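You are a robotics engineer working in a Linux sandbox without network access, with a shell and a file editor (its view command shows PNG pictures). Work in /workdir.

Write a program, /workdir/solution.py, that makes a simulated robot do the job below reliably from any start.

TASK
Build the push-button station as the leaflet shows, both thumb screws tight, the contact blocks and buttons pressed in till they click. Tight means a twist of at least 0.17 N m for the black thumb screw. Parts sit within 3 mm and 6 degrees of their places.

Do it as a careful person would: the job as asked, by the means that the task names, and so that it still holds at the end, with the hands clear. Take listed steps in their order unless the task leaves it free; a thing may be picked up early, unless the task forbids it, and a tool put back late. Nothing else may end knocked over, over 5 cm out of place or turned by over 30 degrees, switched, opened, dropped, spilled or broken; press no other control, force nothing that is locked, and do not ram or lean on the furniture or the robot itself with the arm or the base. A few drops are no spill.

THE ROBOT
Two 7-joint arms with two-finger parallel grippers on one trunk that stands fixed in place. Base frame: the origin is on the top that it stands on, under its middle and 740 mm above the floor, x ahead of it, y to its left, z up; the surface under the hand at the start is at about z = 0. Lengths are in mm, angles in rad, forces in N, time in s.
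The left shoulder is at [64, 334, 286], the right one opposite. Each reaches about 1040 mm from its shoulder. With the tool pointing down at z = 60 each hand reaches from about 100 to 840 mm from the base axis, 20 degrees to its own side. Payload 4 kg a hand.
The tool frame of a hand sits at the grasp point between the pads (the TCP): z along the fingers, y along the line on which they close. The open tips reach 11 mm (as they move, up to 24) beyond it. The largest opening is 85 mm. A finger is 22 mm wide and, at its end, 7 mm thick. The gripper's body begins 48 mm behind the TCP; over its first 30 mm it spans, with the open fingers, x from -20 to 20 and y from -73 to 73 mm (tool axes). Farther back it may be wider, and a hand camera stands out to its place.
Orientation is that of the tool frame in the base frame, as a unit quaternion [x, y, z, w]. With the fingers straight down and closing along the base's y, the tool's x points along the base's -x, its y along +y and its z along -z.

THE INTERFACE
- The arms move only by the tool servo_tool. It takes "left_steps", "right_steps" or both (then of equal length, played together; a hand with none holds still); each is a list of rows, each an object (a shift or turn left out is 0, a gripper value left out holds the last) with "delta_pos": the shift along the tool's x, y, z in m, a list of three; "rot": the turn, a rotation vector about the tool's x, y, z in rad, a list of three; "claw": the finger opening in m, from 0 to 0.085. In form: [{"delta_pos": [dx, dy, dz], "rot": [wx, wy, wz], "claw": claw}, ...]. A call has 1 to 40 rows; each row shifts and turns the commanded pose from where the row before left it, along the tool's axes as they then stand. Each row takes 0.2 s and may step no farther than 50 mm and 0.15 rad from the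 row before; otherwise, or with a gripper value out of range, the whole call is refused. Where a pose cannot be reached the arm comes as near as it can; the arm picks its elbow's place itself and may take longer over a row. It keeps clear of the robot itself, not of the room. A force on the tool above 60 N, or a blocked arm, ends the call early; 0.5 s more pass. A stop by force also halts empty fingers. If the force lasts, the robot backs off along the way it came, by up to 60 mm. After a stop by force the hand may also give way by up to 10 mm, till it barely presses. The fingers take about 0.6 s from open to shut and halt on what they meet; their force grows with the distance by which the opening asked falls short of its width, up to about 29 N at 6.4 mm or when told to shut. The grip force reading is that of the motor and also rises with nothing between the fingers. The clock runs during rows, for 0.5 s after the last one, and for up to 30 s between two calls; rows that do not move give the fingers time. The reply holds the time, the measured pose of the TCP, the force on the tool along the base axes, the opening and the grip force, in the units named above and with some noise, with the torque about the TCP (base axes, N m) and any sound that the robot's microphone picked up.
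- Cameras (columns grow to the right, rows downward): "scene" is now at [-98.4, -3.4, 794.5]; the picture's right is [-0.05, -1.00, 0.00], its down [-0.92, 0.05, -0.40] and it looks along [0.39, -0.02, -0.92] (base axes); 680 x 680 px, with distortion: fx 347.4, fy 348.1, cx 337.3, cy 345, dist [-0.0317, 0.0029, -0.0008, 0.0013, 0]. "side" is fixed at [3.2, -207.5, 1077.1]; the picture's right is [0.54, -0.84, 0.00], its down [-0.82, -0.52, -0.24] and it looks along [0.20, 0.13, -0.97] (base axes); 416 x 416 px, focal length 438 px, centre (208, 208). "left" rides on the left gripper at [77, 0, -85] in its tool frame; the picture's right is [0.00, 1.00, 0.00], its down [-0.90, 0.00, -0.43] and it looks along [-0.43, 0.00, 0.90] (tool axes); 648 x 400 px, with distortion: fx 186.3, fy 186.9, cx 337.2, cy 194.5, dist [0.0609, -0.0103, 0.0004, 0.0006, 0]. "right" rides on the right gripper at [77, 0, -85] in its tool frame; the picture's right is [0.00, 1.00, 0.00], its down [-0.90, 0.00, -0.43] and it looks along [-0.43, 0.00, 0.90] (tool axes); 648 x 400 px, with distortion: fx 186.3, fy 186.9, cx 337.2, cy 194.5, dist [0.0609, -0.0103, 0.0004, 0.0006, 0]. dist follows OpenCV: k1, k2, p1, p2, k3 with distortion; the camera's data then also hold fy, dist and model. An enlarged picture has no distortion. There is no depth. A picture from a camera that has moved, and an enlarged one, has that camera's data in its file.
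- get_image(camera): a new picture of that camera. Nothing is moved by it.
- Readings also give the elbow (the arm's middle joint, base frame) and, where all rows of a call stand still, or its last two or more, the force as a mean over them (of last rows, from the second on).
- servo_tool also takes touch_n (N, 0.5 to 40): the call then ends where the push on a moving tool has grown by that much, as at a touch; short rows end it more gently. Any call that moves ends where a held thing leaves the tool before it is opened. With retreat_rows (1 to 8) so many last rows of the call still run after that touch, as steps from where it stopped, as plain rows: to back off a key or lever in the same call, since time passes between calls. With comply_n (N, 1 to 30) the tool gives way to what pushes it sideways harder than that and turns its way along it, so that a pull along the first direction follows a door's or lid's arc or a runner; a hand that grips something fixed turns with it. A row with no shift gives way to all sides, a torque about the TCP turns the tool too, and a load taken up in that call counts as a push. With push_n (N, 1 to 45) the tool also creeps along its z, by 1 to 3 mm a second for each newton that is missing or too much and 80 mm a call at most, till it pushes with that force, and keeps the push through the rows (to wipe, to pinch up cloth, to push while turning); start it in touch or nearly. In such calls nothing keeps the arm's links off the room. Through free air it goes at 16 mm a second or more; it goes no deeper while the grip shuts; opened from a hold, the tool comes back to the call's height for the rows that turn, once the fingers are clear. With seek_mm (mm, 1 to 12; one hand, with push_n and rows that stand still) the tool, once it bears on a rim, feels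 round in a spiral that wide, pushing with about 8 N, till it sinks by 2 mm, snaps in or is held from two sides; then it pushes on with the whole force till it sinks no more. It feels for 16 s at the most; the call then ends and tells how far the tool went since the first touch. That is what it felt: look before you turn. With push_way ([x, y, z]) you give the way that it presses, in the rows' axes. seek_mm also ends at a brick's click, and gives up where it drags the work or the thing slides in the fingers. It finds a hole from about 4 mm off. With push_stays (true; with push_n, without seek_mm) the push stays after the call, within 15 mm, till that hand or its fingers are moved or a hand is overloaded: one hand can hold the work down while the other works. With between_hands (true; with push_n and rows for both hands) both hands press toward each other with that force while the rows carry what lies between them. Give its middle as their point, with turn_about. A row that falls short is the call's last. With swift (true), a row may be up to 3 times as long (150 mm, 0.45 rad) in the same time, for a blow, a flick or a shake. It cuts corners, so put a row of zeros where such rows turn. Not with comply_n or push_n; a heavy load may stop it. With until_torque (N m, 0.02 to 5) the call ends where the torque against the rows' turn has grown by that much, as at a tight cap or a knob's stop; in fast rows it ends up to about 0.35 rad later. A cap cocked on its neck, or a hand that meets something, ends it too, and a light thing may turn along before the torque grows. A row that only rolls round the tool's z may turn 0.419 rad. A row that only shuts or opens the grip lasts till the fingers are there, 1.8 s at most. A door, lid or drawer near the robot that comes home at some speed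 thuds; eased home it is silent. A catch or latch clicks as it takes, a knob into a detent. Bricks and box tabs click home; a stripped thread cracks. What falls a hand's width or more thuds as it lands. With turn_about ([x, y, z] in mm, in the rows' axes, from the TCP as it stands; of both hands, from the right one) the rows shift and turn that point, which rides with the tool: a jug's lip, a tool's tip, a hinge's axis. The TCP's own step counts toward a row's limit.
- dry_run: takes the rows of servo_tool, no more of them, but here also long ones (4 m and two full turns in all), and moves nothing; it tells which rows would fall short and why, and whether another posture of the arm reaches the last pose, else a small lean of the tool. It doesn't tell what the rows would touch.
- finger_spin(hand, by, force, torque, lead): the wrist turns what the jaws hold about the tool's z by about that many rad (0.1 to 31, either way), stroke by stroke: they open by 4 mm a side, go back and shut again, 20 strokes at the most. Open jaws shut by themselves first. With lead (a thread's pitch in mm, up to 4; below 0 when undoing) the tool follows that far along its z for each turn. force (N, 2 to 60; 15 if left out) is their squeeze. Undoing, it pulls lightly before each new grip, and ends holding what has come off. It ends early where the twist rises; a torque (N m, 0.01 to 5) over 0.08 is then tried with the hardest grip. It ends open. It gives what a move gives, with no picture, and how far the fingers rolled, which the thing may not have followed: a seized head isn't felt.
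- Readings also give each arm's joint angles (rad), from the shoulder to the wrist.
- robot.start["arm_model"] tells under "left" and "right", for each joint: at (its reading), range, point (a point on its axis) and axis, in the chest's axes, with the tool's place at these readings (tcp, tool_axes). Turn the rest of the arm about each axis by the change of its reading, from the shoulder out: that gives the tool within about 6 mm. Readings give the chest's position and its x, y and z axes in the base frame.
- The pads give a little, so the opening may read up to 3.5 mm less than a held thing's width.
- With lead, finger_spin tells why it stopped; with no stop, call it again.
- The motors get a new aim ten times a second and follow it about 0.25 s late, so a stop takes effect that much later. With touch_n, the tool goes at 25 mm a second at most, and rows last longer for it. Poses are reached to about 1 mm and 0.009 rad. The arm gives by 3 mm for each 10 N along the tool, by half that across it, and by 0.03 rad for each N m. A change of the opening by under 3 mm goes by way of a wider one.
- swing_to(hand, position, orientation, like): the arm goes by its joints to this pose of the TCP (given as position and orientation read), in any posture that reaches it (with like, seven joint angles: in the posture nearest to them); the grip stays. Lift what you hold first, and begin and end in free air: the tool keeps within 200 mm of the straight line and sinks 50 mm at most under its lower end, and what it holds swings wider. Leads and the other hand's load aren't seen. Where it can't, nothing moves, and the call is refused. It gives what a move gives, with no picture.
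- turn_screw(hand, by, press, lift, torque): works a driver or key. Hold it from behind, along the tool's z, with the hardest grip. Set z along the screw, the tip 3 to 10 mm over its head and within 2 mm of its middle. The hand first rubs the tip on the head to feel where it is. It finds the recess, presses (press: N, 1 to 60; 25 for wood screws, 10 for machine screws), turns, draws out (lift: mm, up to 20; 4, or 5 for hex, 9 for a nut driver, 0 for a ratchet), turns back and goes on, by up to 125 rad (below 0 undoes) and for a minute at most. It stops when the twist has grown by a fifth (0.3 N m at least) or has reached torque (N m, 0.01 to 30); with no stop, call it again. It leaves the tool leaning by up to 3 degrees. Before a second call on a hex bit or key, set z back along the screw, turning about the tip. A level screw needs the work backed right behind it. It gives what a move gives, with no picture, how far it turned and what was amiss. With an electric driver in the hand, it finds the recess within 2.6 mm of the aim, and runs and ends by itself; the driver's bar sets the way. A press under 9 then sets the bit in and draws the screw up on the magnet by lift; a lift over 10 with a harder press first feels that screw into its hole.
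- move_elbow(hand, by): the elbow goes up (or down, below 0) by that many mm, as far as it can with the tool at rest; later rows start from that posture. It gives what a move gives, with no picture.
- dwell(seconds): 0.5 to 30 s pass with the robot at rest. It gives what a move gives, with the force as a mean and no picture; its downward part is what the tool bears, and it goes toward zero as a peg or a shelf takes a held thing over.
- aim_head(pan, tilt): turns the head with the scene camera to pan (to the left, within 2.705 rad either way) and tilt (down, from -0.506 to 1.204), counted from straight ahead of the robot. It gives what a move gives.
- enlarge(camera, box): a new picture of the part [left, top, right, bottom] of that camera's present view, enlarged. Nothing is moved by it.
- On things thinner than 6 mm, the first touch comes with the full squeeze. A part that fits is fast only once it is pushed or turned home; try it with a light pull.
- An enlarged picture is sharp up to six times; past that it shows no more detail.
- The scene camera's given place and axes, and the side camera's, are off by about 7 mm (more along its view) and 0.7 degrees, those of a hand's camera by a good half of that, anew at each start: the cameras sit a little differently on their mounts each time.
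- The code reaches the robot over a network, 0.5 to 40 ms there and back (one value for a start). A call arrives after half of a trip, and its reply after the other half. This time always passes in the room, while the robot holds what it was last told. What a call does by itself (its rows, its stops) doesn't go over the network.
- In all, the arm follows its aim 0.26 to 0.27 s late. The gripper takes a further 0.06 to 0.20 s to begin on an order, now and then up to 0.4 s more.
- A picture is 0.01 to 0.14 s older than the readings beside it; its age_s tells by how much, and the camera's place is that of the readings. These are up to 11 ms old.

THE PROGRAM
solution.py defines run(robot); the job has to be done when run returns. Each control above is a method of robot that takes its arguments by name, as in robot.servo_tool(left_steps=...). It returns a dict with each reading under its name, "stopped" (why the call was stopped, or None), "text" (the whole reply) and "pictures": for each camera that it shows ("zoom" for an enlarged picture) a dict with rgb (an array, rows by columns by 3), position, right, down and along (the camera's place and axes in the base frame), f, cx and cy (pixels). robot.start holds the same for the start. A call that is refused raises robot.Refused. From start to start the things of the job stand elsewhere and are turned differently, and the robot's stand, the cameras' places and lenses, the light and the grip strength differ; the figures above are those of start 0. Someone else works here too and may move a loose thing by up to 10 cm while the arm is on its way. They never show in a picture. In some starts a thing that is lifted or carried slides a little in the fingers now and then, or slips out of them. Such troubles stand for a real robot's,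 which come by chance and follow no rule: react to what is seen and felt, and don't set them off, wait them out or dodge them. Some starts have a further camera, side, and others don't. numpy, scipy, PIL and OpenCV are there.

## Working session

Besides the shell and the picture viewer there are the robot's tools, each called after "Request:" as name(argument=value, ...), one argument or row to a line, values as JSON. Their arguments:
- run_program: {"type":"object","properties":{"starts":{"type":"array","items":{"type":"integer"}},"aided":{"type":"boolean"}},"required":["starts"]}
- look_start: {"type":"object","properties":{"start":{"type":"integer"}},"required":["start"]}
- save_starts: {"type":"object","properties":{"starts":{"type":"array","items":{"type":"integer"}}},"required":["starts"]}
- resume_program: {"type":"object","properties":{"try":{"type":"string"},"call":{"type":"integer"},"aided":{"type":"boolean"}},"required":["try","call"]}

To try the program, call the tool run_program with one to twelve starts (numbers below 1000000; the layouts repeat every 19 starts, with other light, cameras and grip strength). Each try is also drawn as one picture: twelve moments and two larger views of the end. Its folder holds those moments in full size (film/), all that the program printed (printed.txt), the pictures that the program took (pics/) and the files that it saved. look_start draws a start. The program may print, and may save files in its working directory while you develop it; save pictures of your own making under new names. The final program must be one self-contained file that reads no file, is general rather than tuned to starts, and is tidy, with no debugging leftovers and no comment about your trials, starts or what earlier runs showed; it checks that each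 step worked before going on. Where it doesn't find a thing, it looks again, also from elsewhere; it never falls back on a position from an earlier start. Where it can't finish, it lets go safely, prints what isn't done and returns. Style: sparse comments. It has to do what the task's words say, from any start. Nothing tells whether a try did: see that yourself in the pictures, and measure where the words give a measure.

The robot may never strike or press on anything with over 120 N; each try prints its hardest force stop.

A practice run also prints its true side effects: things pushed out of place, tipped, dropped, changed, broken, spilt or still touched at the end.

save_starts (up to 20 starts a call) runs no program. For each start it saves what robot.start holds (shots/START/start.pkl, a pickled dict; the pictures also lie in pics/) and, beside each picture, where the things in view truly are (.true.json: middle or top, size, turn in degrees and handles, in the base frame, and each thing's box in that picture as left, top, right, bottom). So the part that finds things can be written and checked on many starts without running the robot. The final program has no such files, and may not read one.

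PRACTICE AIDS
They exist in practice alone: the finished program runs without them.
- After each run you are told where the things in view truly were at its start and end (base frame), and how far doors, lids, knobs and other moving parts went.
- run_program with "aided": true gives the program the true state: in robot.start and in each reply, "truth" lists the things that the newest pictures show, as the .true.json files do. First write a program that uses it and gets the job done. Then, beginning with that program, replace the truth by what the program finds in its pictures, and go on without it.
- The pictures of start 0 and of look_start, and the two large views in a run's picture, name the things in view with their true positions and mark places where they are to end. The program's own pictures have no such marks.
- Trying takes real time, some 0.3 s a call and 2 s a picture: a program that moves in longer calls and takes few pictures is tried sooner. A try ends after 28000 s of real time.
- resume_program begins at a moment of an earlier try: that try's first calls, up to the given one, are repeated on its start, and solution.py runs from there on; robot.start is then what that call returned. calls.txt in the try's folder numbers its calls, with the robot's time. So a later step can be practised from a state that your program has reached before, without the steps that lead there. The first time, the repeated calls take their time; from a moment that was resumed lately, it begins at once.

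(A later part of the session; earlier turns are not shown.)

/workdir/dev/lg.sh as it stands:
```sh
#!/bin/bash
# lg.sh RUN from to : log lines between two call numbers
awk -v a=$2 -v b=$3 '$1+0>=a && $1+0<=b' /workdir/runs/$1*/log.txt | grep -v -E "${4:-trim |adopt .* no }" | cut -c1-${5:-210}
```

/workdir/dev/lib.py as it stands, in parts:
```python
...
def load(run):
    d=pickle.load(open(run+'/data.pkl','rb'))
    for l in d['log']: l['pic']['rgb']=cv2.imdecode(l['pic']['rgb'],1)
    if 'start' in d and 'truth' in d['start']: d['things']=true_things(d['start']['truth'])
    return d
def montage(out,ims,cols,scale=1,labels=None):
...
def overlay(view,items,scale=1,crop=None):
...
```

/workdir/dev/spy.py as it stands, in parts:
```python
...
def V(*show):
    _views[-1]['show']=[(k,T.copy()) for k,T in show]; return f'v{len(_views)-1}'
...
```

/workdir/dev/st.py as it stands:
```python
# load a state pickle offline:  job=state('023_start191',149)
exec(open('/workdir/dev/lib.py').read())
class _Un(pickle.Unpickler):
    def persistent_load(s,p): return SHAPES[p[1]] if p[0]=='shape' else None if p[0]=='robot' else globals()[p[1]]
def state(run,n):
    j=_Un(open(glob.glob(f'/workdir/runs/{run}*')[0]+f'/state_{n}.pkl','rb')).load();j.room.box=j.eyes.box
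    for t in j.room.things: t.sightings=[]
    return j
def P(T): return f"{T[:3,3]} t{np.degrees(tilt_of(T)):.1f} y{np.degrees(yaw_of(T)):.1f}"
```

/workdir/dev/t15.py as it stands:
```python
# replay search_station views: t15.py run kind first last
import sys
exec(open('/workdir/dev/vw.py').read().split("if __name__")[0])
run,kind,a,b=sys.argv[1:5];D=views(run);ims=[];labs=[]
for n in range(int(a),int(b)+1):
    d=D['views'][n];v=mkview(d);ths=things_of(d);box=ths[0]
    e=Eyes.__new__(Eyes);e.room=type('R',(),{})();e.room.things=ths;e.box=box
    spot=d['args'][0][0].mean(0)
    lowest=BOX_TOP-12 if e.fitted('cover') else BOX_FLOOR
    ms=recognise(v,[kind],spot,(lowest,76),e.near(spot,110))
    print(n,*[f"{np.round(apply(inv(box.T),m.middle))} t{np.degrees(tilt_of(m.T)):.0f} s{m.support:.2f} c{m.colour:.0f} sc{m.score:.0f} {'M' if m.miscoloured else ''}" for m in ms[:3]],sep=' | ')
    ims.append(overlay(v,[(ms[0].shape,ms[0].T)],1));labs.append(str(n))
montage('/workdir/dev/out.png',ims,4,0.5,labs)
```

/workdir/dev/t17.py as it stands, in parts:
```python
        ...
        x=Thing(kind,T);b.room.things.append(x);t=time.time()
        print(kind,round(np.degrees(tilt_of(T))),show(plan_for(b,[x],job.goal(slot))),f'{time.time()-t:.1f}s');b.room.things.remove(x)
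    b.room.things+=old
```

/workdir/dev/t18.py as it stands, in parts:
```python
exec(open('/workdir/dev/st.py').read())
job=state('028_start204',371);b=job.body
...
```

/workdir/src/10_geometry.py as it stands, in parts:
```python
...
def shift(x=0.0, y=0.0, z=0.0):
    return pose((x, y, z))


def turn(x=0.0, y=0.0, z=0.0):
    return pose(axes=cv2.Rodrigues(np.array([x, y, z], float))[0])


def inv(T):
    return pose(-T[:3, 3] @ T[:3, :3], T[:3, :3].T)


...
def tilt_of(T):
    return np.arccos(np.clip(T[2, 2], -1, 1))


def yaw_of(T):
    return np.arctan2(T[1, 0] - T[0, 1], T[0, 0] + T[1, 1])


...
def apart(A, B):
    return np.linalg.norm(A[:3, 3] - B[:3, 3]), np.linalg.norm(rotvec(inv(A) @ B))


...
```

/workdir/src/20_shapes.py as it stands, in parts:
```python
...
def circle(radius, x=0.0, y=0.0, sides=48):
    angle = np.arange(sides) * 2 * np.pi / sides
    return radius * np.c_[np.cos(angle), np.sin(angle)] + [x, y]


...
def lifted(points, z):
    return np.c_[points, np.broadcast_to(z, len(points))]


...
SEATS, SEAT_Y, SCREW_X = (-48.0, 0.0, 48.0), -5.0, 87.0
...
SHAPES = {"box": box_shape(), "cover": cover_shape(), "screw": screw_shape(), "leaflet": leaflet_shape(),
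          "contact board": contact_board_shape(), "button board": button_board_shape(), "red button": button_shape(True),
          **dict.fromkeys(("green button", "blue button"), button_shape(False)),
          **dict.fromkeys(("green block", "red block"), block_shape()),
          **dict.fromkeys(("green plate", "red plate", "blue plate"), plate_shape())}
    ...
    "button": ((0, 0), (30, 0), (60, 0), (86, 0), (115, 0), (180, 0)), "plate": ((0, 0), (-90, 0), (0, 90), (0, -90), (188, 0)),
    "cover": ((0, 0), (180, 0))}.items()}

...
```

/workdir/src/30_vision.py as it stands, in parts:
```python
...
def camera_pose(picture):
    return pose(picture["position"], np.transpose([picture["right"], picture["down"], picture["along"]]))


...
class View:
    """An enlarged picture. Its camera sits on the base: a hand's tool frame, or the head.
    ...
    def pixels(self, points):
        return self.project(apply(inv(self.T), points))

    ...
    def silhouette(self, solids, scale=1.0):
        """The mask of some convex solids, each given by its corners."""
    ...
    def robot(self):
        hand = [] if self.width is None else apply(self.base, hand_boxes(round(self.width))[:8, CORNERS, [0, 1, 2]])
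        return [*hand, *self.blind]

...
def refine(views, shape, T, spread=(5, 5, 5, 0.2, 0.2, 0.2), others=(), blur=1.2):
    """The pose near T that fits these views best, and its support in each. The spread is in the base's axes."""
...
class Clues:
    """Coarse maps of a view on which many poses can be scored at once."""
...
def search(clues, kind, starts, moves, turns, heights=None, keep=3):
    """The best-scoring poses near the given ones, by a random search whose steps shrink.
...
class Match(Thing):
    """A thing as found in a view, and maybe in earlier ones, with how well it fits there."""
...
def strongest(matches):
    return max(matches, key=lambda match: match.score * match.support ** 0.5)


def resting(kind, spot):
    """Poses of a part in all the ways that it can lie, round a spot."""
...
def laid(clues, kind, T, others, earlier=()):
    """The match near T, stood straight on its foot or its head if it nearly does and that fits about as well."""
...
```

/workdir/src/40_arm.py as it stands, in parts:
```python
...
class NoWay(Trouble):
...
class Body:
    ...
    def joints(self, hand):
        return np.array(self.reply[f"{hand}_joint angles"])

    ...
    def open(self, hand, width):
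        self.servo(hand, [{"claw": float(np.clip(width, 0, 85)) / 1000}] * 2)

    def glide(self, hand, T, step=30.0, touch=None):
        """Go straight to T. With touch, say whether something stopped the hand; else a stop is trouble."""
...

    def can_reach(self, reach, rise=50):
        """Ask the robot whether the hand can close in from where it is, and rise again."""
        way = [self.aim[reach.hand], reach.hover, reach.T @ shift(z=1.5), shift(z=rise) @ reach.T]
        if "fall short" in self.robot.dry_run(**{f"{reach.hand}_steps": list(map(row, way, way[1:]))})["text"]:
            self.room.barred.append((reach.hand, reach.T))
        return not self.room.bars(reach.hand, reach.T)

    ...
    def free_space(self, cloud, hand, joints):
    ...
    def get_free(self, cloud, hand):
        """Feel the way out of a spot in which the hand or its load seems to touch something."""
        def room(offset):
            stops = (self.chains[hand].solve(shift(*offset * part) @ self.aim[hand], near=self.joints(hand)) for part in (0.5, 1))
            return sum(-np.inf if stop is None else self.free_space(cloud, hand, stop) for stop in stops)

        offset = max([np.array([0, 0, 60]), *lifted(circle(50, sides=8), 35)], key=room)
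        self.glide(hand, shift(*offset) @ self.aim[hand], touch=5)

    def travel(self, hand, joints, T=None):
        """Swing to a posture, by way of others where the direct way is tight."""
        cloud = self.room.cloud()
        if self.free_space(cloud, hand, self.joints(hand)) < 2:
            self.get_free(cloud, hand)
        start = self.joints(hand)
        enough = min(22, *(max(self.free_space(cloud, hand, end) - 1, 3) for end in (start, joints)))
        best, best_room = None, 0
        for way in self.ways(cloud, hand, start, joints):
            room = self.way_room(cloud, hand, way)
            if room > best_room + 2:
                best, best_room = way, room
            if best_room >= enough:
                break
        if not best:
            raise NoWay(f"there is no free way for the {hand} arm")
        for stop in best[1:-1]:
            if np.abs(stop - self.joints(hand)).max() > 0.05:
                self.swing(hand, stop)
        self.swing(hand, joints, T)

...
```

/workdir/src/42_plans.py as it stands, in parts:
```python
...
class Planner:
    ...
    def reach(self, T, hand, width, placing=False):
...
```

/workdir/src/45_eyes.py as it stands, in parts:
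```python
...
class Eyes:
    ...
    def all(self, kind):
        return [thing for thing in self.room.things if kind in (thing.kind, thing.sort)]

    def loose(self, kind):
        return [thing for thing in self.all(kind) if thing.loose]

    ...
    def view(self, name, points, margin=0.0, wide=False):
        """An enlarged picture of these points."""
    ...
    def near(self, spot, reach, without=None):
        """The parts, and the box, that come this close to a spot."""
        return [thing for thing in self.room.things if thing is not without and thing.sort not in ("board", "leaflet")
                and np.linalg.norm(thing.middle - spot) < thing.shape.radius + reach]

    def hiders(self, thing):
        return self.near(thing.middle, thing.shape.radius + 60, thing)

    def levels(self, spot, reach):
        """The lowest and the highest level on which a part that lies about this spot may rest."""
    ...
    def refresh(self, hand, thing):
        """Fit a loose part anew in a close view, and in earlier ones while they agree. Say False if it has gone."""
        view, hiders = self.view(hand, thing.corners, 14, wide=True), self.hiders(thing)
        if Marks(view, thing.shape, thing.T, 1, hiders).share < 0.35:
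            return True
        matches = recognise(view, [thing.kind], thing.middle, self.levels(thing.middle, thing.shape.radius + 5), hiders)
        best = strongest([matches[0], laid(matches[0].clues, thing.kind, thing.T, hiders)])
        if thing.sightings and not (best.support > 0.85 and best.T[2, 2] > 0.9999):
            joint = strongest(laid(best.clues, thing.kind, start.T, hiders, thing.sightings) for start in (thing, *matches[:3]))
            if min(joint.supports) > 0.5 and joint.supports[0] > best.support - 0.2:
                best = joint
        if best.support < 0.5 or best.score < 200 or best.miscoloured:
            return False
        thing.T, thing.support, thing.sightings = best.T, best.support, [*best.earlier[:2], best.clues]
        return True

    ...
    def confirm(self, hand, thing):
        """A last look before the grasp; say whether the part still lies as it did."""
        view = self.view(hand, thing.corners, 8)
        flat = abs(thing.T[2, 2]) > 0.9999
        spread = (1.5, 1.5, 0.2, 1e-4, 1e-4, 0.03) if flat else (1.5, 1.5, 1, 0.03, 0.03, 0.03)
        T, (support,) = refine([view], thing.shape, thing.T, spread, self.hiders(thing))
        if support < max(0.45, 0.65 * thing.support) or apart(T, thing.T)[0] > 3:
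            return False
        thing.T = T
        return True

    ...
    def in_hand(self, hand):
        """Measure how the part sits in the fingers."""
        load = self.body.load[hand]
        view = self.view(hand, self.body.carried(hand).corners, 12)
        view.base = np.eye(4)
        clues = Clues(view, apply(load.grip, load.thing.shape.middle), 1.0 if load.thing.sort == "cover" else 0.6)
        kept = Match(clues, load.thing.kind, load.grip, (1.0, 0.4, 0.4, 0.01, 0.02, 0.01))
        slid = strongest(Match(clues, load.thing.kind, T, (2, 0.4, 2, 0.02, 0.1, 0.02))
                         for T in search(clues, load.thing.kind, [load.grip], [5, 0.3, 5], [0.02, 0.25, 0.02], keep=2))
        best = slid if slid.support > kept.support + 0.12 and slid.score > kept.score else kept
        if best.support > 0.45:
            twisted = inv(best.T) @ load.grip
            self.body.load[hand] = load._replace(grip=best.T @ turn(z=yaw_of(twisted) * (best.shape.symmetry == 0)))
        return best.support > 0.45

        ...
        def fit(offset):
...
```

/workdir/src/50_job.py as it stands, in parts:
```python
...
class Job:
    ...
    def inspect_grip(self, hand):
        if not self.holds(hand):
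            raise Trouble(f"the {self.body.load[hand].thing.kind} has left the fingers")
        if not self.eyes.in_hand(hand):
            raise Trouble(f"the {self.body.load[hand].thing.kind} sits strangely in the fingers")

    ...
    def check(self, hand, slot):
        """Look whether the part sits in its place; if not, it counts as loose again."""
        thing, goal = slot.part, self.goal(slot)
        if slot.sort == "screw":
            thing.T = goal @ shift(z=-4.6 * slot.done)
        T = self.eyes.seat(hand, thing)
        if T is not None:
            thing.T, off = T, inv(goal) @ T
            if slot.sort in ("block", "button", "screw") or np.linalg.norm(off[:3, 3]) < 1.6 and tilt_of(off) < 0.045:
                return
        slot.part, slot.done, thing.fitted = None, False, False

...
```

```bash
cd /workdir; cat runs/030_start199/printed.txt; dev/lg.sh 030_start199 345 480 'trim |adopt .* no |scan ' 200 | head -70
```

```text
223 ['cover'] _sab3: Trouble('the left hand was stopped: stopped in row 3 (left hand): the held thing left the tool; the commanded pose is now the measured one')
263 ['cover'] _sab3: Trouble('dropped on purpose, early')
298 ['cover'] _sab3: Trouble('the cover sits strangely in the fingers')
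335 ['cover'] _sab3: Trouble('the left arm was stopped: stopped (left hand): the held thing left the tool; the commanded pose is now the measured one')
408 ['left screw'] _sab3: Trouble('the right hand fell short')
411 [] recover: Trouble('there is no place to put the screw down')
415 [] put_down: Trouble('the right hand fell short')
419 [] recover: Trouble('the right hand fell short')
 345    584 station v117 wide True [-0.03  0.02  0.02] [0.95] [0.95]
 345    584 == begin cover try 5
 345    584 PLAN cover right cost 1.4/0.0 w57.8+22 lean 0 slant 20 fit at [383.3  64.9  37.1] 0.9s
 350    597 refresh v119 True cover [482.   54.   34.3] t165 s0.35 c10330 sc4304 moved [ 1.2 -0.7 -3. ] t21 n1
 350    597 PLAN cover right cost 0.7/0.0 w57.8+22 lean 0 slant 21 fit at [384.6  64.1  34. ] 0.2s
 351    597 == take 
 354    600 confirm v120 True s0.62 moved [0.4 0.1 0.6]
 365    612 in_hand v121 True change [ 0.1 -0.1  0.1] [ 0.1  0.6 -0.1] vs nominal [ 0.1 -0.1  0.6] [ 0.1  0.4 -0.1] ['0.56/3517', '0.56/3641'] w 58.5
 365    612 == deliver  cover
 369    619 in_hand v122 True change [-0.1 -0.2  0.2] [ 0.1 -0.1  0.1] vs nominal [ 0.1 -0.3  0.7] [ 0.2  0.3 -0. ] ['0.55/2059', '0.45/2118'] w 58.5
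 370    619 station v123 wide True [-0.    0.03  0.31] [0.95] [0.95]
 384    635 push 8  [-0.8 -0.1 47.6] t0.6 y0.0 F [-0.9 -1.4  4.6] w 58.5 
 385    652 push 8 {'seek_mm': 3} [ 3.7 -2.3 45.6] t0.7 y0.4 F [-0.  -1.   5.8] w 58.0 the right tool went since the first touch: [-2.0, -4.6, -1.9]
 386    654 push 1  [ 4.2 -2.1 45.8] t0.6 y0.4 F [-2.2  3.6 -0. ] w 58.0 
 390    658 station v124 wide True [ 4.37 -2.09  0.48] [0.99] [0.73]
 391    658 seat v125 cover s0.62 [-0.   0.4 47.2] t1.1 y-0.1
 391    658 == end cover part True done True real 753 cpu 154 peak 354 MB
 391    658 == begin left screw try 1
 391    658 PLAN screw right cost 0.6/0.0 w22.5+22 lean 0 slant 0 fit at [199.6 313.8  16. ] 2.2s
 395    667 refresh v127 True screw [199.9 313.8  16. ] t0 s0.84 c72 sc402 moved [ 0.3 -0.  -0. ] t0 n1
 396    667 refresh v128 True screw [147.4 349.5  12.3] t21 s0.82 c42 sc276 moved [-6.6 -2.5 -2.5] t21 n1
 396    667 PLAN screw right cost 0.0/0.0 w22.5+22 lean 0 slant 0 fit at [199.9 313.8  16. ] 6.1s
 397    667 == take 
 401    677 confirm v129 True s0.80 moved [-0.1 -0.2 -0. ]
 407    684 in_hand v130 True change [-0.2  0.3  0.3] [ 0.1  0.3 -0. ] vs nominal [-0.3  0.3  0.7] [ 0.1  0.4 -0. ] ['0.75/504', '0.78/542'] w 22.6
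 408    686 TROUBLE the right hand fell short [84.8, 22.6]
 408    686 == recover
 411    688 == lay_aside 
 411    688 TROUBLE there is no place to put the screw down [84.8, 22.6]
 411    688 == put_down
 412    693 touch left 2.5 [-302.6  -79.8   -0.3] t10.9 y87.8 F [-0.1  0.7  1.1]
 415    697 TROUBLE the right hand fell short [84.8, 32.9]
 415    697 == recover
 419    704 TROUBLE the right hand fell short [84.8, 32.9]
 419    704 == begin left screw try 2
 419    704 PLAN screw right cost 1.1/0.0 w22.5+22 lean 7 slant 3 fit at [204.  306.   15.4] 5.1s
 423    712 adopt right v132 TAKEN screw [203.1 356.6  16. ] t180 s0.92 c230 sc668
 424    712 refresh v133 True screw [153.4 352.8  16. ] t0 s0.86 c20 sc308 moved [6.  3.3 3.7] t0 n1
 425    712 refresh v134 True screw [203.2 356.6  16. ] t180 s0.85 c205 sc630 moved [ 0.1 -0.   0. ] t180 n1
 425    712 PLAN screw right cost 2.3/0.4 w22.5+22 lean -15 slant 15 fit at [153.4 352.8  16. ] 1.4s
 432    730 refresh v136 True screw [153.1 352.8  16. ] t0 s0.79 c468 sc751 moved [-0.1  0.   0. ] t0 n2
 433    730 refresh v137 True screw [202.8 356.6  16. ] t180 s0.87 c225 sc618 moved [-0.2  0.   0. ] t180 n2
 433    730 PLAN screw right cost 1.8/0.4 w22.5+22 lean -15 slant 15 fit at [153.3 352.8  16. ] 0.8s
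 434    730 == take 
 438    737 confirm v138 True s0.76 moved [-0.3  0.1  0. ]
 445    745 in_hand v139 True change [-0.7  0.3  0.3] [ 0.1  0.9 -0. ] vs nominal [-1.   0.3  0.2] [ 0.1  0.9 -0. ] ['0.86/573', '0.83/547'] w 23.0
 445    745 == deliver  left screw
 449    750 in_hand v140 True change [-0.2  0.1  0.3] [ 0.1  0.1 -0. ] vs nominal [-1.2  0.3  0.4] [ 0.2  1.  -0. ] ['0.84/603', '0.85/596'] w 23.0
 450    750 station v141 near True [ 0.28 -2.02  0.07] [1.0, 0.54] [1.0, 0.54]
 459    761 push 4  [-86.4   1.2  48.3] t0.7 y89.8 F [ 0.2 -0.1  1.1] w 23.0 
 460    764 push 4  [-86.4   1.2  48.3] t0.7 y89.8 F [ 0.1 -0.7  3.8] w 23.0 
 461    766 push 1  [-86.4   1.1  48.4] t0.8 y89.8 F [ 0.6 -0.3  0.8] w 23.0 
 465    770 station v142 wide True [-0.04  2.9   0.13] [0.82, 0.44] [0.53, 0.54]
 466    770 seat v143 screw s0.87 [-86.8   1.   48.9] t2.0 y0.2
 466    770 == end left screw part True done False real 875 cpu 182 peak 354 MB
 466    770 == begin left screw try 3
 466    770 == fasten left screw
 470    778 station v144 near True [-0.01  0.01 -0.07] [0.81, 0.53] [0.81, 0.53]
```

```bash
cd /workdir; dev/lg.sh 030_start199 262 345 'trim |adopt .* no |scan ' 170 | head -40; ls runs/030_start199/pics | grep -v json | awk '{printf "%s ",$0}' | tail -c 900; python3 - <<'E'
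import cv2,numpy as np,glob
f=sorted(glob.glob('/workdir/runs/030_start199/pics/*zoom*.png'))
print(len(f))
ims=[cv2.imread(f[i]) for i in (118,119,120,121,124,125,141,142) if i<len(f)]
ims=[cv2.resize(i,(389,240)) for i in ims]
cv2.imwrite('/workdir/dev/out.png',np.vstack([np.hstack(ims[:4]),np.hstack(ims[4:8])]))
E
```

```text
 263    440 TROUBLE dropped on purpose, early [0.1, 33.9]
 263    440 == recover
 265    441 == hunt 
 268    448 adopt scene v88 TAKEN cover [426.5 148.7  24.7] t13 s0.78 c6858 sc9751
 270    448 == review
 273    460 station v91 wide True [-0.16  0.2   0.02] [0.97] [0.96]
 273    460 == begin cover try 3
 273    460 PLAN cover left cost 1.1/0.0 w57.8+22 lean 0 slant 13 fit at [426.5 148.7  24.7] 0.5s
 281    474 refresh v97 True cover [435.7 150.9  12.2] t11 s0.97 c8832 sc14564 moved [  9.2   2.2 -12.4] t11 n1
 281    474 PLAN cover left cost 1.1/0.6 w57.8+9 lean 0 slant 11 fit at [435.7 150.9  12.2] 0.3s
 282    474 == take 
 286    486 confirm v98 True s0.95 moved [ 0.   0.  -0.1]
 298    498 in_hand v99 False change [0. 0. 0.] [0. 0. 0.] vs nominal [-0.6  0.  -0.1] [-0.  -0.2 -0. ] ['0.16/-408', '0.30/534'] w 48.1
 298    498 TROUBLE the cover sits strangely in the fingers [48.1, 33.9]
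 298    498 == recover
 299    498 said servo_tool stopped in row 1 (left hand): the held thing left the tool; the commanded pose is now the measured one
 302    503 == hunt 
 305    509 adopt scene v101 TAKEN cover [420.6 148.9  24.6] t12 s0.70 c7004 sc9040
 307    509 == review
 310    522 station v104 wide True [-0.01 -0.16 -0.02] [0.97] [0.97]
 310    522 == begin cover try 4
 310    522 PLAN cover left cost 1.1/0.0 w57.8+22 lean 0 slant 12 fit at [420.6 148.9  24.6] 0.6s
 318    535 refresh v110 True cover [430.9 151.3  12.7] t11 s0.89 c8284 sc12557 moved [ 10.3   2.4 -11.8] t11 n1
 318    535 PLAN cover left cost 0.7/0.2 w57.8+14 lean 0 slant 11 fit at [430.9 151.3  12.7] 0.3s
 319    535 == take 
 323    547 confirm v111 True s0.95 moved [-0.5 -0.9 -0.5]
 334    559 in_hand v112 True change [ 0.3 -0.1  0.1] [ 0.2  0.1 -0.1] vs nominal [-0.1 -0.1  0.3] [ 0.2 -0.2 -0.1] ['0.88/7726', '0.86/7546'] w 58.1
 334    559 == deliver  cover
 335    559 said swing_to stopped (left hand): the held thing left the tool; the commanded pose is now the measured one
 335    565 TROUBLE the left arm was stopped: stopped (left hand): the held thing left the tool; the commanded pose is now the measured one [0.0, 33.9]
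 335    565 == recover
 337    566 == hunt 
 340    571 adopt scene v114 TAKEN cover [383.3  64.9  37.1] t20 s0.63 c6504 sc5957
 342    571 == review
 345    584 station v117 wide True [-0.03  0.02  0.02] [0.95] [0.95]
 345    584 == begin cover try 5
 345    584 PLAN cover right cost 1.4/0.0 w57.8+22 lean 0 slant 20 fit at [383.3  64.9  37.1] 0.9s
ng 265_zoom.png 268_zoom.png 272_zoom.png 273_zoom.png 274_zoom.png 275_zoom.png 276_zoom.png 277_zoom.png 278_zoom.png 282_zoom.png 293_zoom.png 302_zoom.png 303_zoom.png 304_zoom.png 305_zoom.png 309_zoom.png 312_zoom.png 313_zoom.png 314_zoom.png 315_zoom.png 316_zoom.png 317_zoom.png 323_zoom.png 335_zoom.png 341_zoom.png 342_zoom.png 343_zoom.png 345_zoom.png 348_zoom.png 351_zoom.png 352_zoom.png 353_zoom.png 354_zoom.png 355_zoom.png 356_zoom.png 362_zoom.png 373_zoom.png 378_zoom.png 379_zoom.png 380_zoom.png 382_zoom.png 385_zoom.png 389_zoom.png 390_zoom.png 394_zoom.png 406_zoom.png 410_zoom.png 411_zoom.png 432_zoom.png 433_zoom.png 436_zoom.png 437_zoom.png 438_zoom.png 443_zoom.png 449_zoom.png 465_zoom.png 466_zoom.png 467_zoom.png 468_zoom.png 475_zoom.png 476_zoom.png 477_zoom.png 482_zoom.png 489_zoom.png 493_zoom.png 494_zoom.png 510_zoom.png 511_zoom.png 515_zoom.png 145
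```

View /workdir/dev/out.png

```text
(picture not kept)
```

```bash
cd /workdir; for f in runs/0{20,21,22,23,24,25,26,27,28,29,30}_*/printed.txt; do grep -E "left the tool|left the fingers|strangely" $f | grep -v "^[0-9]* \[\]" | sed -E "s/^([0-9]+) \['([a-z ]*)'\].*(left the tool|left the fingers|strangely).*/\1:\2:\3/" | tr '\n' ';' | sed "s#^#$(dirname $f | cut -c6-) #"; echo; done | grep -v '^$' | sed 's/left the tool/T/g;s/left the fingers/F/g'; git -C /workdir status >/dev/null 2>&1; grep -n "def recognise" -A22 src/30_vision.py
```

```text
020_start192 191:cover:T;421:middle red plate:T;
020_start193 503:left green button:strangely;600:right blue button:T;
025_start206 290:cover:T;
025_start207 126:left green block:T;
026_start196 353:middle red block:strangely;
027_start200 610:middle red block:strangely;
028_start209 159:middle red block:F;228:cover:strangely;268:cover:T;295:cover:strangely;634:left green plate:T;850:right blue plate:T;
030_start192 140:right green block:strangely;
030_start199 223:cover:T;298:cover:strangely;335:cover:T;
361:def recognise(view, kinds, spot, heights, others=()):
362-    """The best matches for a part of one of these kinds that lies about the spot, best first."""
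363-    large = "cover" in kinds
364-    column, line = np.clip(view.pixels(spot), 0, view.size - 1).astype(int)
365-    beside = [thing.corners for thing in others
366-              if (thing.sort in ("screw", "button") if thing.fitted and thing.sort != "block" else not view.silhouette([thing.corners])[line, column])]
367-    clues = Clues(view, spot, 1.0 if large else 0.6, beside)
368-    moves, turns = ([12, 12, 4], [0.15] * 3) if large else ([5, 5, 4], [0.25] * 3)
369-    matches = [laid(clues, kind, T, others) for kind in kinds
370-               for T in search(clues, kind, resting(kind, spot), moves, turns, heights, 2 if kinds[1:] else 4)]
371-    best = strongest(matches)
372-    if best.shape.symmetry == 1 and 0.4 < best.support < 0.9:
373-        middle = shift(*best.shape.middle)
374-        starts = [best.T @ shift(x) @ middle @ turn(*flip) @ inv(middle)
375-                  for flip in np.r_[np.eye(3) * np.pi, [[0, 0, 0]]] for x in (SEATS if best.sort == "cover" else [0])]
376-        matches += [laid(clues, best.kind, T, others) for start in starts
377-                    for T in search(clues, best.kind, [start], [4, 4, 4], [0.1] * 3, heights, 1)]
378-    return sorted(matches, key=lambda match: -match.score * match.support ** 0.5)
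379-
380-
```

```bash
cd /workdir; dev/lg.sh 030_start199 205 262 'adopt .* no |scan |station' 180; echo; dev/lg.sh 025_start206 272 291 'adopt .* no |scan |station' 180; echo; dev/lg.sh 020_start192 176 192 'adopt .* no |scan |station' 180
```

```text
 213    361 refresh v71 True cover [421.5 164.4  14.1] t7 s0.97 c9271 sc14703 moved [ 2.9 -0.3 -2.8] t8 n1
 213    361 PLAN cover left cost 0.5/0.0 w57.8+22 lean 0 slant 8 fit at [421.5 164.4  14.2] 0.4s
 214    361 == take 
 217    369 confirm v72 True s0.96 moved [ 0.1  0.2 -0.1]
 220    373 trim 1 from [ 0.6 -0.2  1.2] to [ 0.21 -0.34  0.19] 0.32deg
 223    376 said servo_tool stopped in row 3 (left hand): the held thing left the tool; the commanded pose is now the measured one
 223    378 TROUBLE the left hand was stopped: stopped in row 3 (left hand): the held thing left the tool; the commanded pose is now the measured one [0.2, 33.9]
 223    378 == recover
 227    382 == hunt 
 230    388 adopt scene v74 TAKEN cover [414.6 166.   16.8] t8 s0.94 c6919 sc12132
 232    388 == review
 235    401 == begin cover try 2
 235    401 PLAN cover left cost 1.0/0.0 w57.8+22 lean 0 slant 8 fit at [414.6 166.   16.8] 0.7s
 244    414 refresh v84 True cover [417.4 165.5  14. ] t6 s0.95 c9465 sc14482 moved [ 2.7 -0.6 -2.8] t6 n1
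 244    414 PLAN cover left cost 0.5/0.0 w57.8+22 lean 0 slant 6 fit at [417.4 165.5  14. ] 0.4s
 245    414 == take 
 248    423 confirm v85 True s0.97 moved [-0.   0.3  0.4]
 255    431 trim 4 from [-0.7  0.   0.7] to [ 0.24  0.21 -0.72] 0.37deg
 259    434 in_hand v86 True change [ 0.1 -0.1 -0.1] [0.2 0.2 0.3] vs nominal [-0.1 -0.1 -1.2] [0.2 0.1 0.3] ['0.90/7635', '0.90/7794'] w 58.0
 260    436 SABOTAGE early cover

 274    472 refresh v86 True cover [231.7 501.8   4.9] t2 s0.90 c4228 sc6817 moved [-55.9   5.7 -19.5]
 275    472 refresh v87 True screw [306.3 412.9  26. ] t0 s0.87 c422 sc744 moved [ 1.1 -1.1 -0. ]
 275    472 PLAN cover left cost 4.6/1.4 w57.8+22 lean -15 slant 15 fit at [231.7 501.8   4.9] 4.9s
 279    482 refresh v89 True cover [232.  502.    5.9] t0 s0.94 c8824 sc13395 moved [0.2 0.2 1. ]
 279    482 PLAN cover left cost 4.5/1.8 w57.8+22 lean -15 slant 15 fit at [232.  502.    5.9] 3.7s
 280    482 == take 
 283    488 confirm v90 True s0.95 moved [0.2 0.1 0.1]
 287    493 trim 1 from [ 0.6  1.  -0.4] to [ 0.29  0.18 -0.42] 0.32deg
 290    496 said servo_tool stopped in row 3 (left hand): the held thing left the tool; the commanded pose is now the measured one
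 290    498 TROUBLE the left hand was stopped: stopped in row 3 (left hand): the held thing left the tool; the commanded pose is now the measured one [0.0, 26.1]
 290    498 == recover

 179    254 refresh v58 True cover [394.5 335.3  14.7] t1 s0.95 c9571 sc14693 moved [ 0.1  0.2 -1.2]
 179    254 PLAN cover left cost 0.8/0.4 w57.8+9 lean 0 slant 1 direct True at [394.5 335.3  14.7] 0.2s
 180    254 == take 
 184    258 confirm v59 True s0.91 moved [ 0.3 -0.1  0.4]
 188    263 trim 1 from [-0.6 -0.6  1.3] to [-0.08 -0.32  0.43] 0.31deg
 191    266 said servo_tool stopped in row 3 (left hand): the held thing left the tool; the commanded pose is now the measured one
 191    268 TROUBLE the left hand was stopped: stopped in row 3 (left hand): the held thing left the tool; the commanded pose is now the measured one
 191    268 == recover
```

```bash
cd /workdir; grep -h -E "left the tool" runs/0{20,24,25,26,27,28,30}_*/printed.txt | cut -c1-130; dev/lg.sh 030_start199 286 299 'adopt .* no |scan |station' 180 | head -5; python3 - <<'E'
import re,glob
# cover lifts: nominal depth error and result
for f in sorted(glob.glob('/workdir/runs/0[23]*/log.txt')):
    L=open(f).read().splitlines();kind=None;o=[]
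    for i,l in enumerate(L):
        m=re.search(r'PLAN (.*?) (left|right) cost (.*)',l)
        if m: kind,hand,rest=m.groups()
        if '== take' in l and kind=='cover':
            nxt=next((x for x in L[i+1:] if 'in_hand' in x or 'TROUBLE' in x),'')
            v=re.search(r'vs nominal (\[.*?\])',nxt)
            o.append(f"{hand[0]} {re.search(r'lean (\S+)',rest)[1]}/{re.search(r'slant (\S+)',rest)[1]} "+(v[1].split()[-1].strip(']') if v and 'True' in nxt else 'X'))
    if o: print(f[14:26],*o,sep=' | ')
E
```

```text
191 ['cover'] advance: Trouble('the left hand was stopped: stopped in row 3 (left hand): the held thing left the tool; the command
421 ['middle red plate'] advance: Trouble('the left arm was stopped: stopped (left hand): the held thing left the tool; the comman
600 ['right blue button'] advance: Trouble('the left hand was stopped: stopped in row 4 (left hand): the held thing left the tool;
290 ['cover'] advance: Trouble('the left hand was stopped: stopped in row 3 (left hand): the held thing left the tool; the command
126 ['left green block'] advance: Trouble('the left hand was stopped: stopped in row 2 (left hand): the held thing left the tool; 
268 ['cover'] advance: Trouble('the right arm was stopped: stopped (right hand): the held thing left the tool; the commanded pose 
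634 ['left green plate'] advance: Trouble('the left arm was stopped: stopped (left hand): the held thing left the tool; the comman
850 ['right blue plate'] advance: Trouble('the left arm was stopped: stopped (left hand): the held thing left the tool; the comman
223 ['cover'] _sab3: Trouble('the left hand was stopped: stopped in row 3 (left hand): the held thing left the tool; the commanded
335 ['cover'] _sab3: Trouble('the left arm was stopped: stopped (left hand): the held thing left the tool; the commanded pose is n
 286    486 confirm v98 True s0.95 moved [ 0.   0.  -0.1]
 294    495 trim 6 from [-0.3 -0.4  1.2] to [-0.49  0.34  0.1 ] 0.35deg
 298    498 in_hand v99 False change [0. 0. 0.] [0. 0. 0.] vs nominal [-0.6  0.  -0.1] [-0.  -0.2 -0. ] ['0.16/-408', '0.30/534'] w 48.1
 298    498 TROUBLE the cover sits strangely in the fingers [48.1, 33.9]
 298    498 == recover
020_start191 | l 0/10 0.5
020_start192 | l 0/1 X | l 0/1 0.1
020_start193 | l 0/0 -0.4
020_start194 | r 0/6 0.5
020_start195 | l 0/6 0.3
022_start191 | l 0/8 -0.2 | l 0/0 0.6
022_start194 | r 0/5 -0.6 | r 0/0 -0.2
023_start191 | l 0/10 0.5
023_start194 | l 0/5 0.2 | r -180/1 0.2
024_start196 | l 0/5 0.1
024_start197 | l 0/0 
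024_start198 | l 0/5 -0.2 | l 0/0 0.6 | l 0/0 0.1
024_start199 | l 0/7 0.1
024_start200 | l 0/0 0.6
024_start201 | l 0/19 -0.5
024_start202 | r 0/1 0.2
025_start203 | l 0/1 -0.2
025_start204 | l 0/0 0.1
025_start205 | l 0/0 -0.2
025_start206 | l -15/15 X | l 0/7 -0.3
025_start208 | l 0/1 0.3
025_start209 | r 0/1 0.8
028_start198 | l 0/5 0.1 | l 0/2 0.8
028_start203 | l 0/1 -0.2 | l 0/6 0.5
028_start204 | l 0/0 0.2
028_start208 | l 0/0 0.2 | l 0/0 
028_start209 | r 0/0 X | r 0/0 -0.4 | l -7/11 X | l 0/21 0.3 | r 0/0 
030_start190 | r 0/0 0.4 | r 0/0 0.5
030_start192 | l 0/0 -0.7
030_start195 | l 0/5 0.6
030_start199 | l 0/8 X | l 0/6 -1.2 | l 0/11 X | l 0/11 0.3 | r 0/21 0.6
030_start201 | l 0/19 0.3 | l 0/5 0.2
```

```bash
cd /workdir; python3 - <<'E'
def sub(p,a,b):
    s=open(p).read();assert s.count(a)==1,(p,a,s.count(a));open(p,'w').write(s.replace(a,b))
s=open('src/30_vision.py').read()
i=s.index('def recognise(')
s=s[:i]+'''def lookalikes(shape, T):
    """Poses that are easily mistaken for T: end for end, turned over, and for the cover one hole along."""
    middle = shift(*shape.middle)
    return [T @ shift(x) @ middle @ turn(*flip) @ inv(middle) for x in ((0, *SEATS[::2]) if shape is SHAPES["cover"] else (0,))
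            for flip in np.pi * np.r_[np.eye(3)[::-1], [[0, 0, 0]]]]


def recognise(view, kinds, spot, heights, others=(), expected=()):
    """The best matches for a part of one of these kinds that lies about the spot, best first."""
    large = "cover" in kinds
    column, line = np.clip(view.pixels(spot), 0, view.size - 1).astype(int)

    def distracts(thing):
        if thing.fitted and thing.sort != "block":
            return thing.sort in ("screw", "button")
        return not view.silhouette([thing.corners])[line, column]

    clues = Clues(view, spot, 1.0 if large else 0.6, [thing.corners for thing in others if distracts(thing)])
    moves, turns = ([12, 12, 4], [0.15] * 3) if large else ([5, 5, 4], [0.25] * 3)
    matches = [laid(clues, kind, T, others) for kind in kinds
               for T in (*search(clues, kind, resting(kind, spot), moves, turns, heights, 2 if kinds[1:] else 4), *expected)]
    best = strongest(matches)
    if best.shape.symmetry == 1 and 0.4 < best.support < 0.9:
        matches += [laid(clues, best.kind, T, others) for start in lookalikes(best.shape, best.T)
                    for T in search(clues, best.kind, [start], [4, 4, 4], [0.1] * 3, heights, 1)]
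    return sorted(matches, key=lambda match: -match.score * match.support ** 0.5)


'''
open('src/30_vision.py','w').write(s)
sub('src/20_shapes.py','"cover": ((0, 0), (180, 0))}','"cover": ((0, 0), (0, 18), (0, -18), (40, 0), (-40, 0), (180, 0), (180, 18), (180, -18))}')
sub('src/45_eyes.py','''        matches = recognise(view, [thing.kind], thing.middle, self.levels(thing.middle, thing.shape.radius + 5), hiders)
        best = strongest([matches[0], laid(matches[0].clues, thing.kind, thing.T, hiders)])
''','''        matches = recognise(view, [thing.kind], thing.middle, self.levels(thing.middle, thing.shape.radius + 5), hiders, [thing.T])
        best = matches[0]
''')
sub('src/45_eyes.py','''        """The parts, and the box, that come this close to a spot."""
        return [thing for thing in self.room.things if thing is not without and thing.sort not in ("board", "leaflet")
''','''        """The things, but for the boards, that come this close to a spot."""
        return [thing for thing in self.room.things if thing is not without and thing.sort != "board"
''')
sub('src/45_eyes.py','''        best = slid if slid.support > kept.support + 0.12 and slid.score > kept.score else kept
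''','''        if load.thing.sort == "cover" and slid.support < 0.75:
            slid = strongest([slid, *(Match(clues, "cover", T, (2, 0.4, 2, 0.02, 0.1, 0.02)) for T in lookalikes(slid.shape, slid.T))])
        best = slid if slid.support > kept.support + 0.12 and slid.score > kept.score else kept
''')
sub('src/45_eyes.py','''        T, (support,) = refine([view], thing.shape, thing.T, spread, self.hiders(thing))
        return T if support > 0.5 else None
''','''        starts = [thing.T, lookalikes(thing.shape, thing.T)[0]] if thing.shape.symmetry == 1 else [thing.T]
        T, (support,) = max((refine([view], thing.shape, T, spread, self.hiders(thing)) for T in starts), key=lambda fit: fit[1])
        return T if support > 0.5 else None
''')
sub('src/50_job.py','''np.linalg.norm(off[:3, 3]) < 1.6 and tilt_of(off) < 0.045:''','''(np.array(apart(goal, T)) < (1.6, 0.05)).all():''')
sub('src/50_job.py','''            thing.T, off = T, inv(goal) @ T
''','''            thing.T = T
''')
sub('src/40_arm.py','''    def travel(self, hand, joints, T=None):
        """Swing to a posture, by way of others where the direct way is tight."""
        cloud = self.room.cloud()
        if self.free_space(cloud, hand, self.joints(hand)) < 2:
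            self.get_free(cloud, hand)
        start = self.joints(hand)
''','''    def travel(self, hand, joints, T=None, again=True):
        """Swing to a posture, by way of others where the direct way is tight."""
        start, cloud = self.joints(hand), self.room.cloud()
''')
sub('src/40_arm.py','''        if not best:
            raise NoWay(''','''        if not best and again and self.free_space(cloud, hand, start) < 4:
            self.get_free(cloud, hand)
            return self.travel(hand, joints, T, False)
        if not best:
            raise NoWay(''')
sub('src/40_arm.py','''        offset = max([np.array([0, 0, 60]), *lifted(circle(50, sides=8), 35)], key=room)
        self.glide(hand, shift(*offset) @ self.aim[hand], touch=5)
''','''        for offset in sorted([np.array([0, 0, 60]), *lifted(circle(50, sides=8), 35)], key=room, reverse=True)[:4]:
            if self.gets_through(hand, [shift(*offset) @ self.aim[hand]]):
                return self.glide(hand, shift(*offset) @ self.aim[hand], touch=5)
''')
sub('src/40_arm.py','''    def can_reach(self, reach, rise=50):
        """Ask the robot whether the hand can close in from where it is, and rise again."""
        way = [self.aim[reach.hand], reach.hover, reach.T @ shift(z=1.5), shift(z=rise) @ reach.T]
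        if "fall short" in self.robot.dry_run(**{f"{reach.hand}_steps": list(map(row, way, way[1:]))})["text"]:
''','''    def gets_through(self, hand, poses):
        rows = list(map(row, [self.aim[hand], *poses], poses))
        return "fall short" not in self.robot.dry_run(**{f"{hand}_steps": rows})["text"]

    def can_reach(self, reach, rise=50):
        """Ask the robot whether the hand can close in from where it is, and rise again."""
        if not self.gets_through(reach.hand, [reach.hover, reach.T @ shift(z=1.5), shift(z=rise) @ reach.T]):
''')
E
cat src/10_geometry.py | sed -n 1,81p | grep -A6 "def apart"; grep -h -o -E "seat v[0-9]+ (cover|[a-z]+ plate) .*" runs/02[4-9]*/log.txt | python3 -c "
import sys,re,numpy as np
for k in ('cover','plate'):
    pass
R=[(l.split()[2]=='cover',float(re.search(r' t([\d.]+)',l)[1]),abs(float(re.search(r' y(-?[\d.]+)',l)[1]))) for l in sys.stdin if ' t' in l]
R=np.array(R)
for c in (1,0):
    a=R[R[:,0]==c];print(len(a),np.sort(np.hypot(a[:,1],a[:,2]))[-8:])
"
```

```text
def apart(A, B):
    return np.linalg.norm(A[:3, 3] - B[:3, 3]), np.linalg.norm(rotvec(inv(A) @ B))


def between(A, B, part):
    return pose(A[:3, 3] + part * (B[:3, 3] - A[:3, 3]), (A @ turn(*part * rotvec(inv(A) @ B)))[:3, :3])

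23 [0.5        0.5        0.53851648 0.60827625 0.7        0.70710678
 0.82462113 1.1045361 ]
143 [1.50332964 1.52315462 1.52315462 1.52315462 1.52315462 1.52315462
 1.58113883 1.70293864]
```

```bash
cd /workdir; cat > dev/t19.py <<'E'
exec(open('/workdir/dev/st.py').read())
import json
job=state('030_start199',345);e=job.eyes;th=e.loose('cover')[0];print('prior',P(th.T))
f=sorted(glob.glob('/workdir/runs/030_start199/pics/*zoom*.png'))
ims=[]
for i in (114,119,120):
    p=json.load(open(f[i].replace('.png','.json')));p['rgb']=np.ascontiguousarray(cv2.imread(f[i])[...,::-1])
    if 'cx' not in p: print(p.keys())
    c=type('C',(),{})();c.mount=camera_pose(p);c.table=e.cameras['right' if i>114 else 'scene'].table
    v=View(p,c,np.eye(4));t=time.time()
    for exp in ([],[th.T]):
        ms=recognise(v,['cover'],th.middle,e.levels(th.middle,107),e.hiders(th),exp)
        print(i,[f"{m.middle} y{np.degrees(yaw_of(m.T)):.0f} t{np.degrees(tilt_of(m.T)):.0f} s{m.support:.2f} {m.score:.0f}" for m in ms[:2]],f'{time.time()-t:.1f}')
E
python3 dev/t19.py & python3 dev/t12.py 028_start209 028_start198 2>&1 | tail -22 | cut -c1-200; wait
```

```text
Traceback (most recent call last):
  File "/workdir/dev/t12.py", line 17, in <module>
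    e.adopt(d['name'],d['args'][0][0].mean(0),kinds,seen);r=len(seen)>k;new=seen[-1] if r else None;ok='TAKEN' in line
    ~~~~~~~^^^^^^^^^^^^^^^^^^^^^^^^^^^^^^^^^^^^^^^^^^^^^^
  File "/workdir/src/45_eyes.py", line 218, in adopt
    seen.append(self.room.add(match))
                ^^^^^^^^^^^^^
AttributeError: 'R' object has no attribute 'add'
prior [381.4   64.87  31.7 ] t19.8 y173.7
114 ['[373.72  56.76  29.49] y-7 t20 s0.83 6800', '[369.83  56.53  34.02] y173 t20 s0.49 3853'] 3.2
114 ['[373.72  56.76  29.49] y-7 t20 s0.83 6800', '[369.83  56.53  34.02] y173 t20 s0.49 3853'] 6.3
119 ['[483.25  49.84  38.72] y-8 t22 s0.36 4786', '[483.16  59.55  39.34] y179 t20 s0.38 3874'] 0.6
119 ['[483.25  49.84  38.72] y-8 t22 s0.36 4786', '[483.16  59.55  39.34] y179 t20 s0.38 3874'] 1.2
120 ['[385.78  62.53  31.15] y-6 t19 s0.89 12254', '[387.53  62.47  31.56] y-7 t20 s0.77 10973'] 2.5
120 ['[385.78  62.53  31.15] y-6 t19 s0.89 12254', '[387.53  62.47  31.56] y-7 t20 s0.77 10973'] 4.9
```

```bash
cd /workdir; sed -i "s/e.room=type('R',(),{})()/e.room=Room.__new__(Room)/" dev/t12.py dev/t10.py dev/t15.py; cat >> dev/t19.py <<'E'
    if i==114: true=ms[0].T
    if i==119: V=v;bad=ms[0]
    if i==120: true=ms[0].T
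m=Match(bad.clues,'cover',true,(3,3,3,.1,.1,.1),e.hiders(th));print(m.middle,m.support,m.score,m.colour,bad.colour,e.levels(th.middle,107),[(t.kind) for t in e.hiders(th)])
pm=bad.clues.paints
montage('/workdir/dev/out.png',[overlay(V,[(m.shape,m.T)]),overlay(V,[(bad.shape,bad.T)]),np.uint8(np.dstack([cv2.resize(pm['pale'],tuple(V.size))*255,cv2.resize(np.float32(bad.clues.free),tuple(V.size))*120,0*V.rgb[...,0]]))],3,.7)
E
python3 dev/t19.py | tail -1
```

```text
[385.54  62.71  30.6 ] 0.90338165 6914.790634553748 4573.701237822918 11002.306483910765 (0, 76) ['box', 'leaflet', 'green block', 'green block', 'red block']
```

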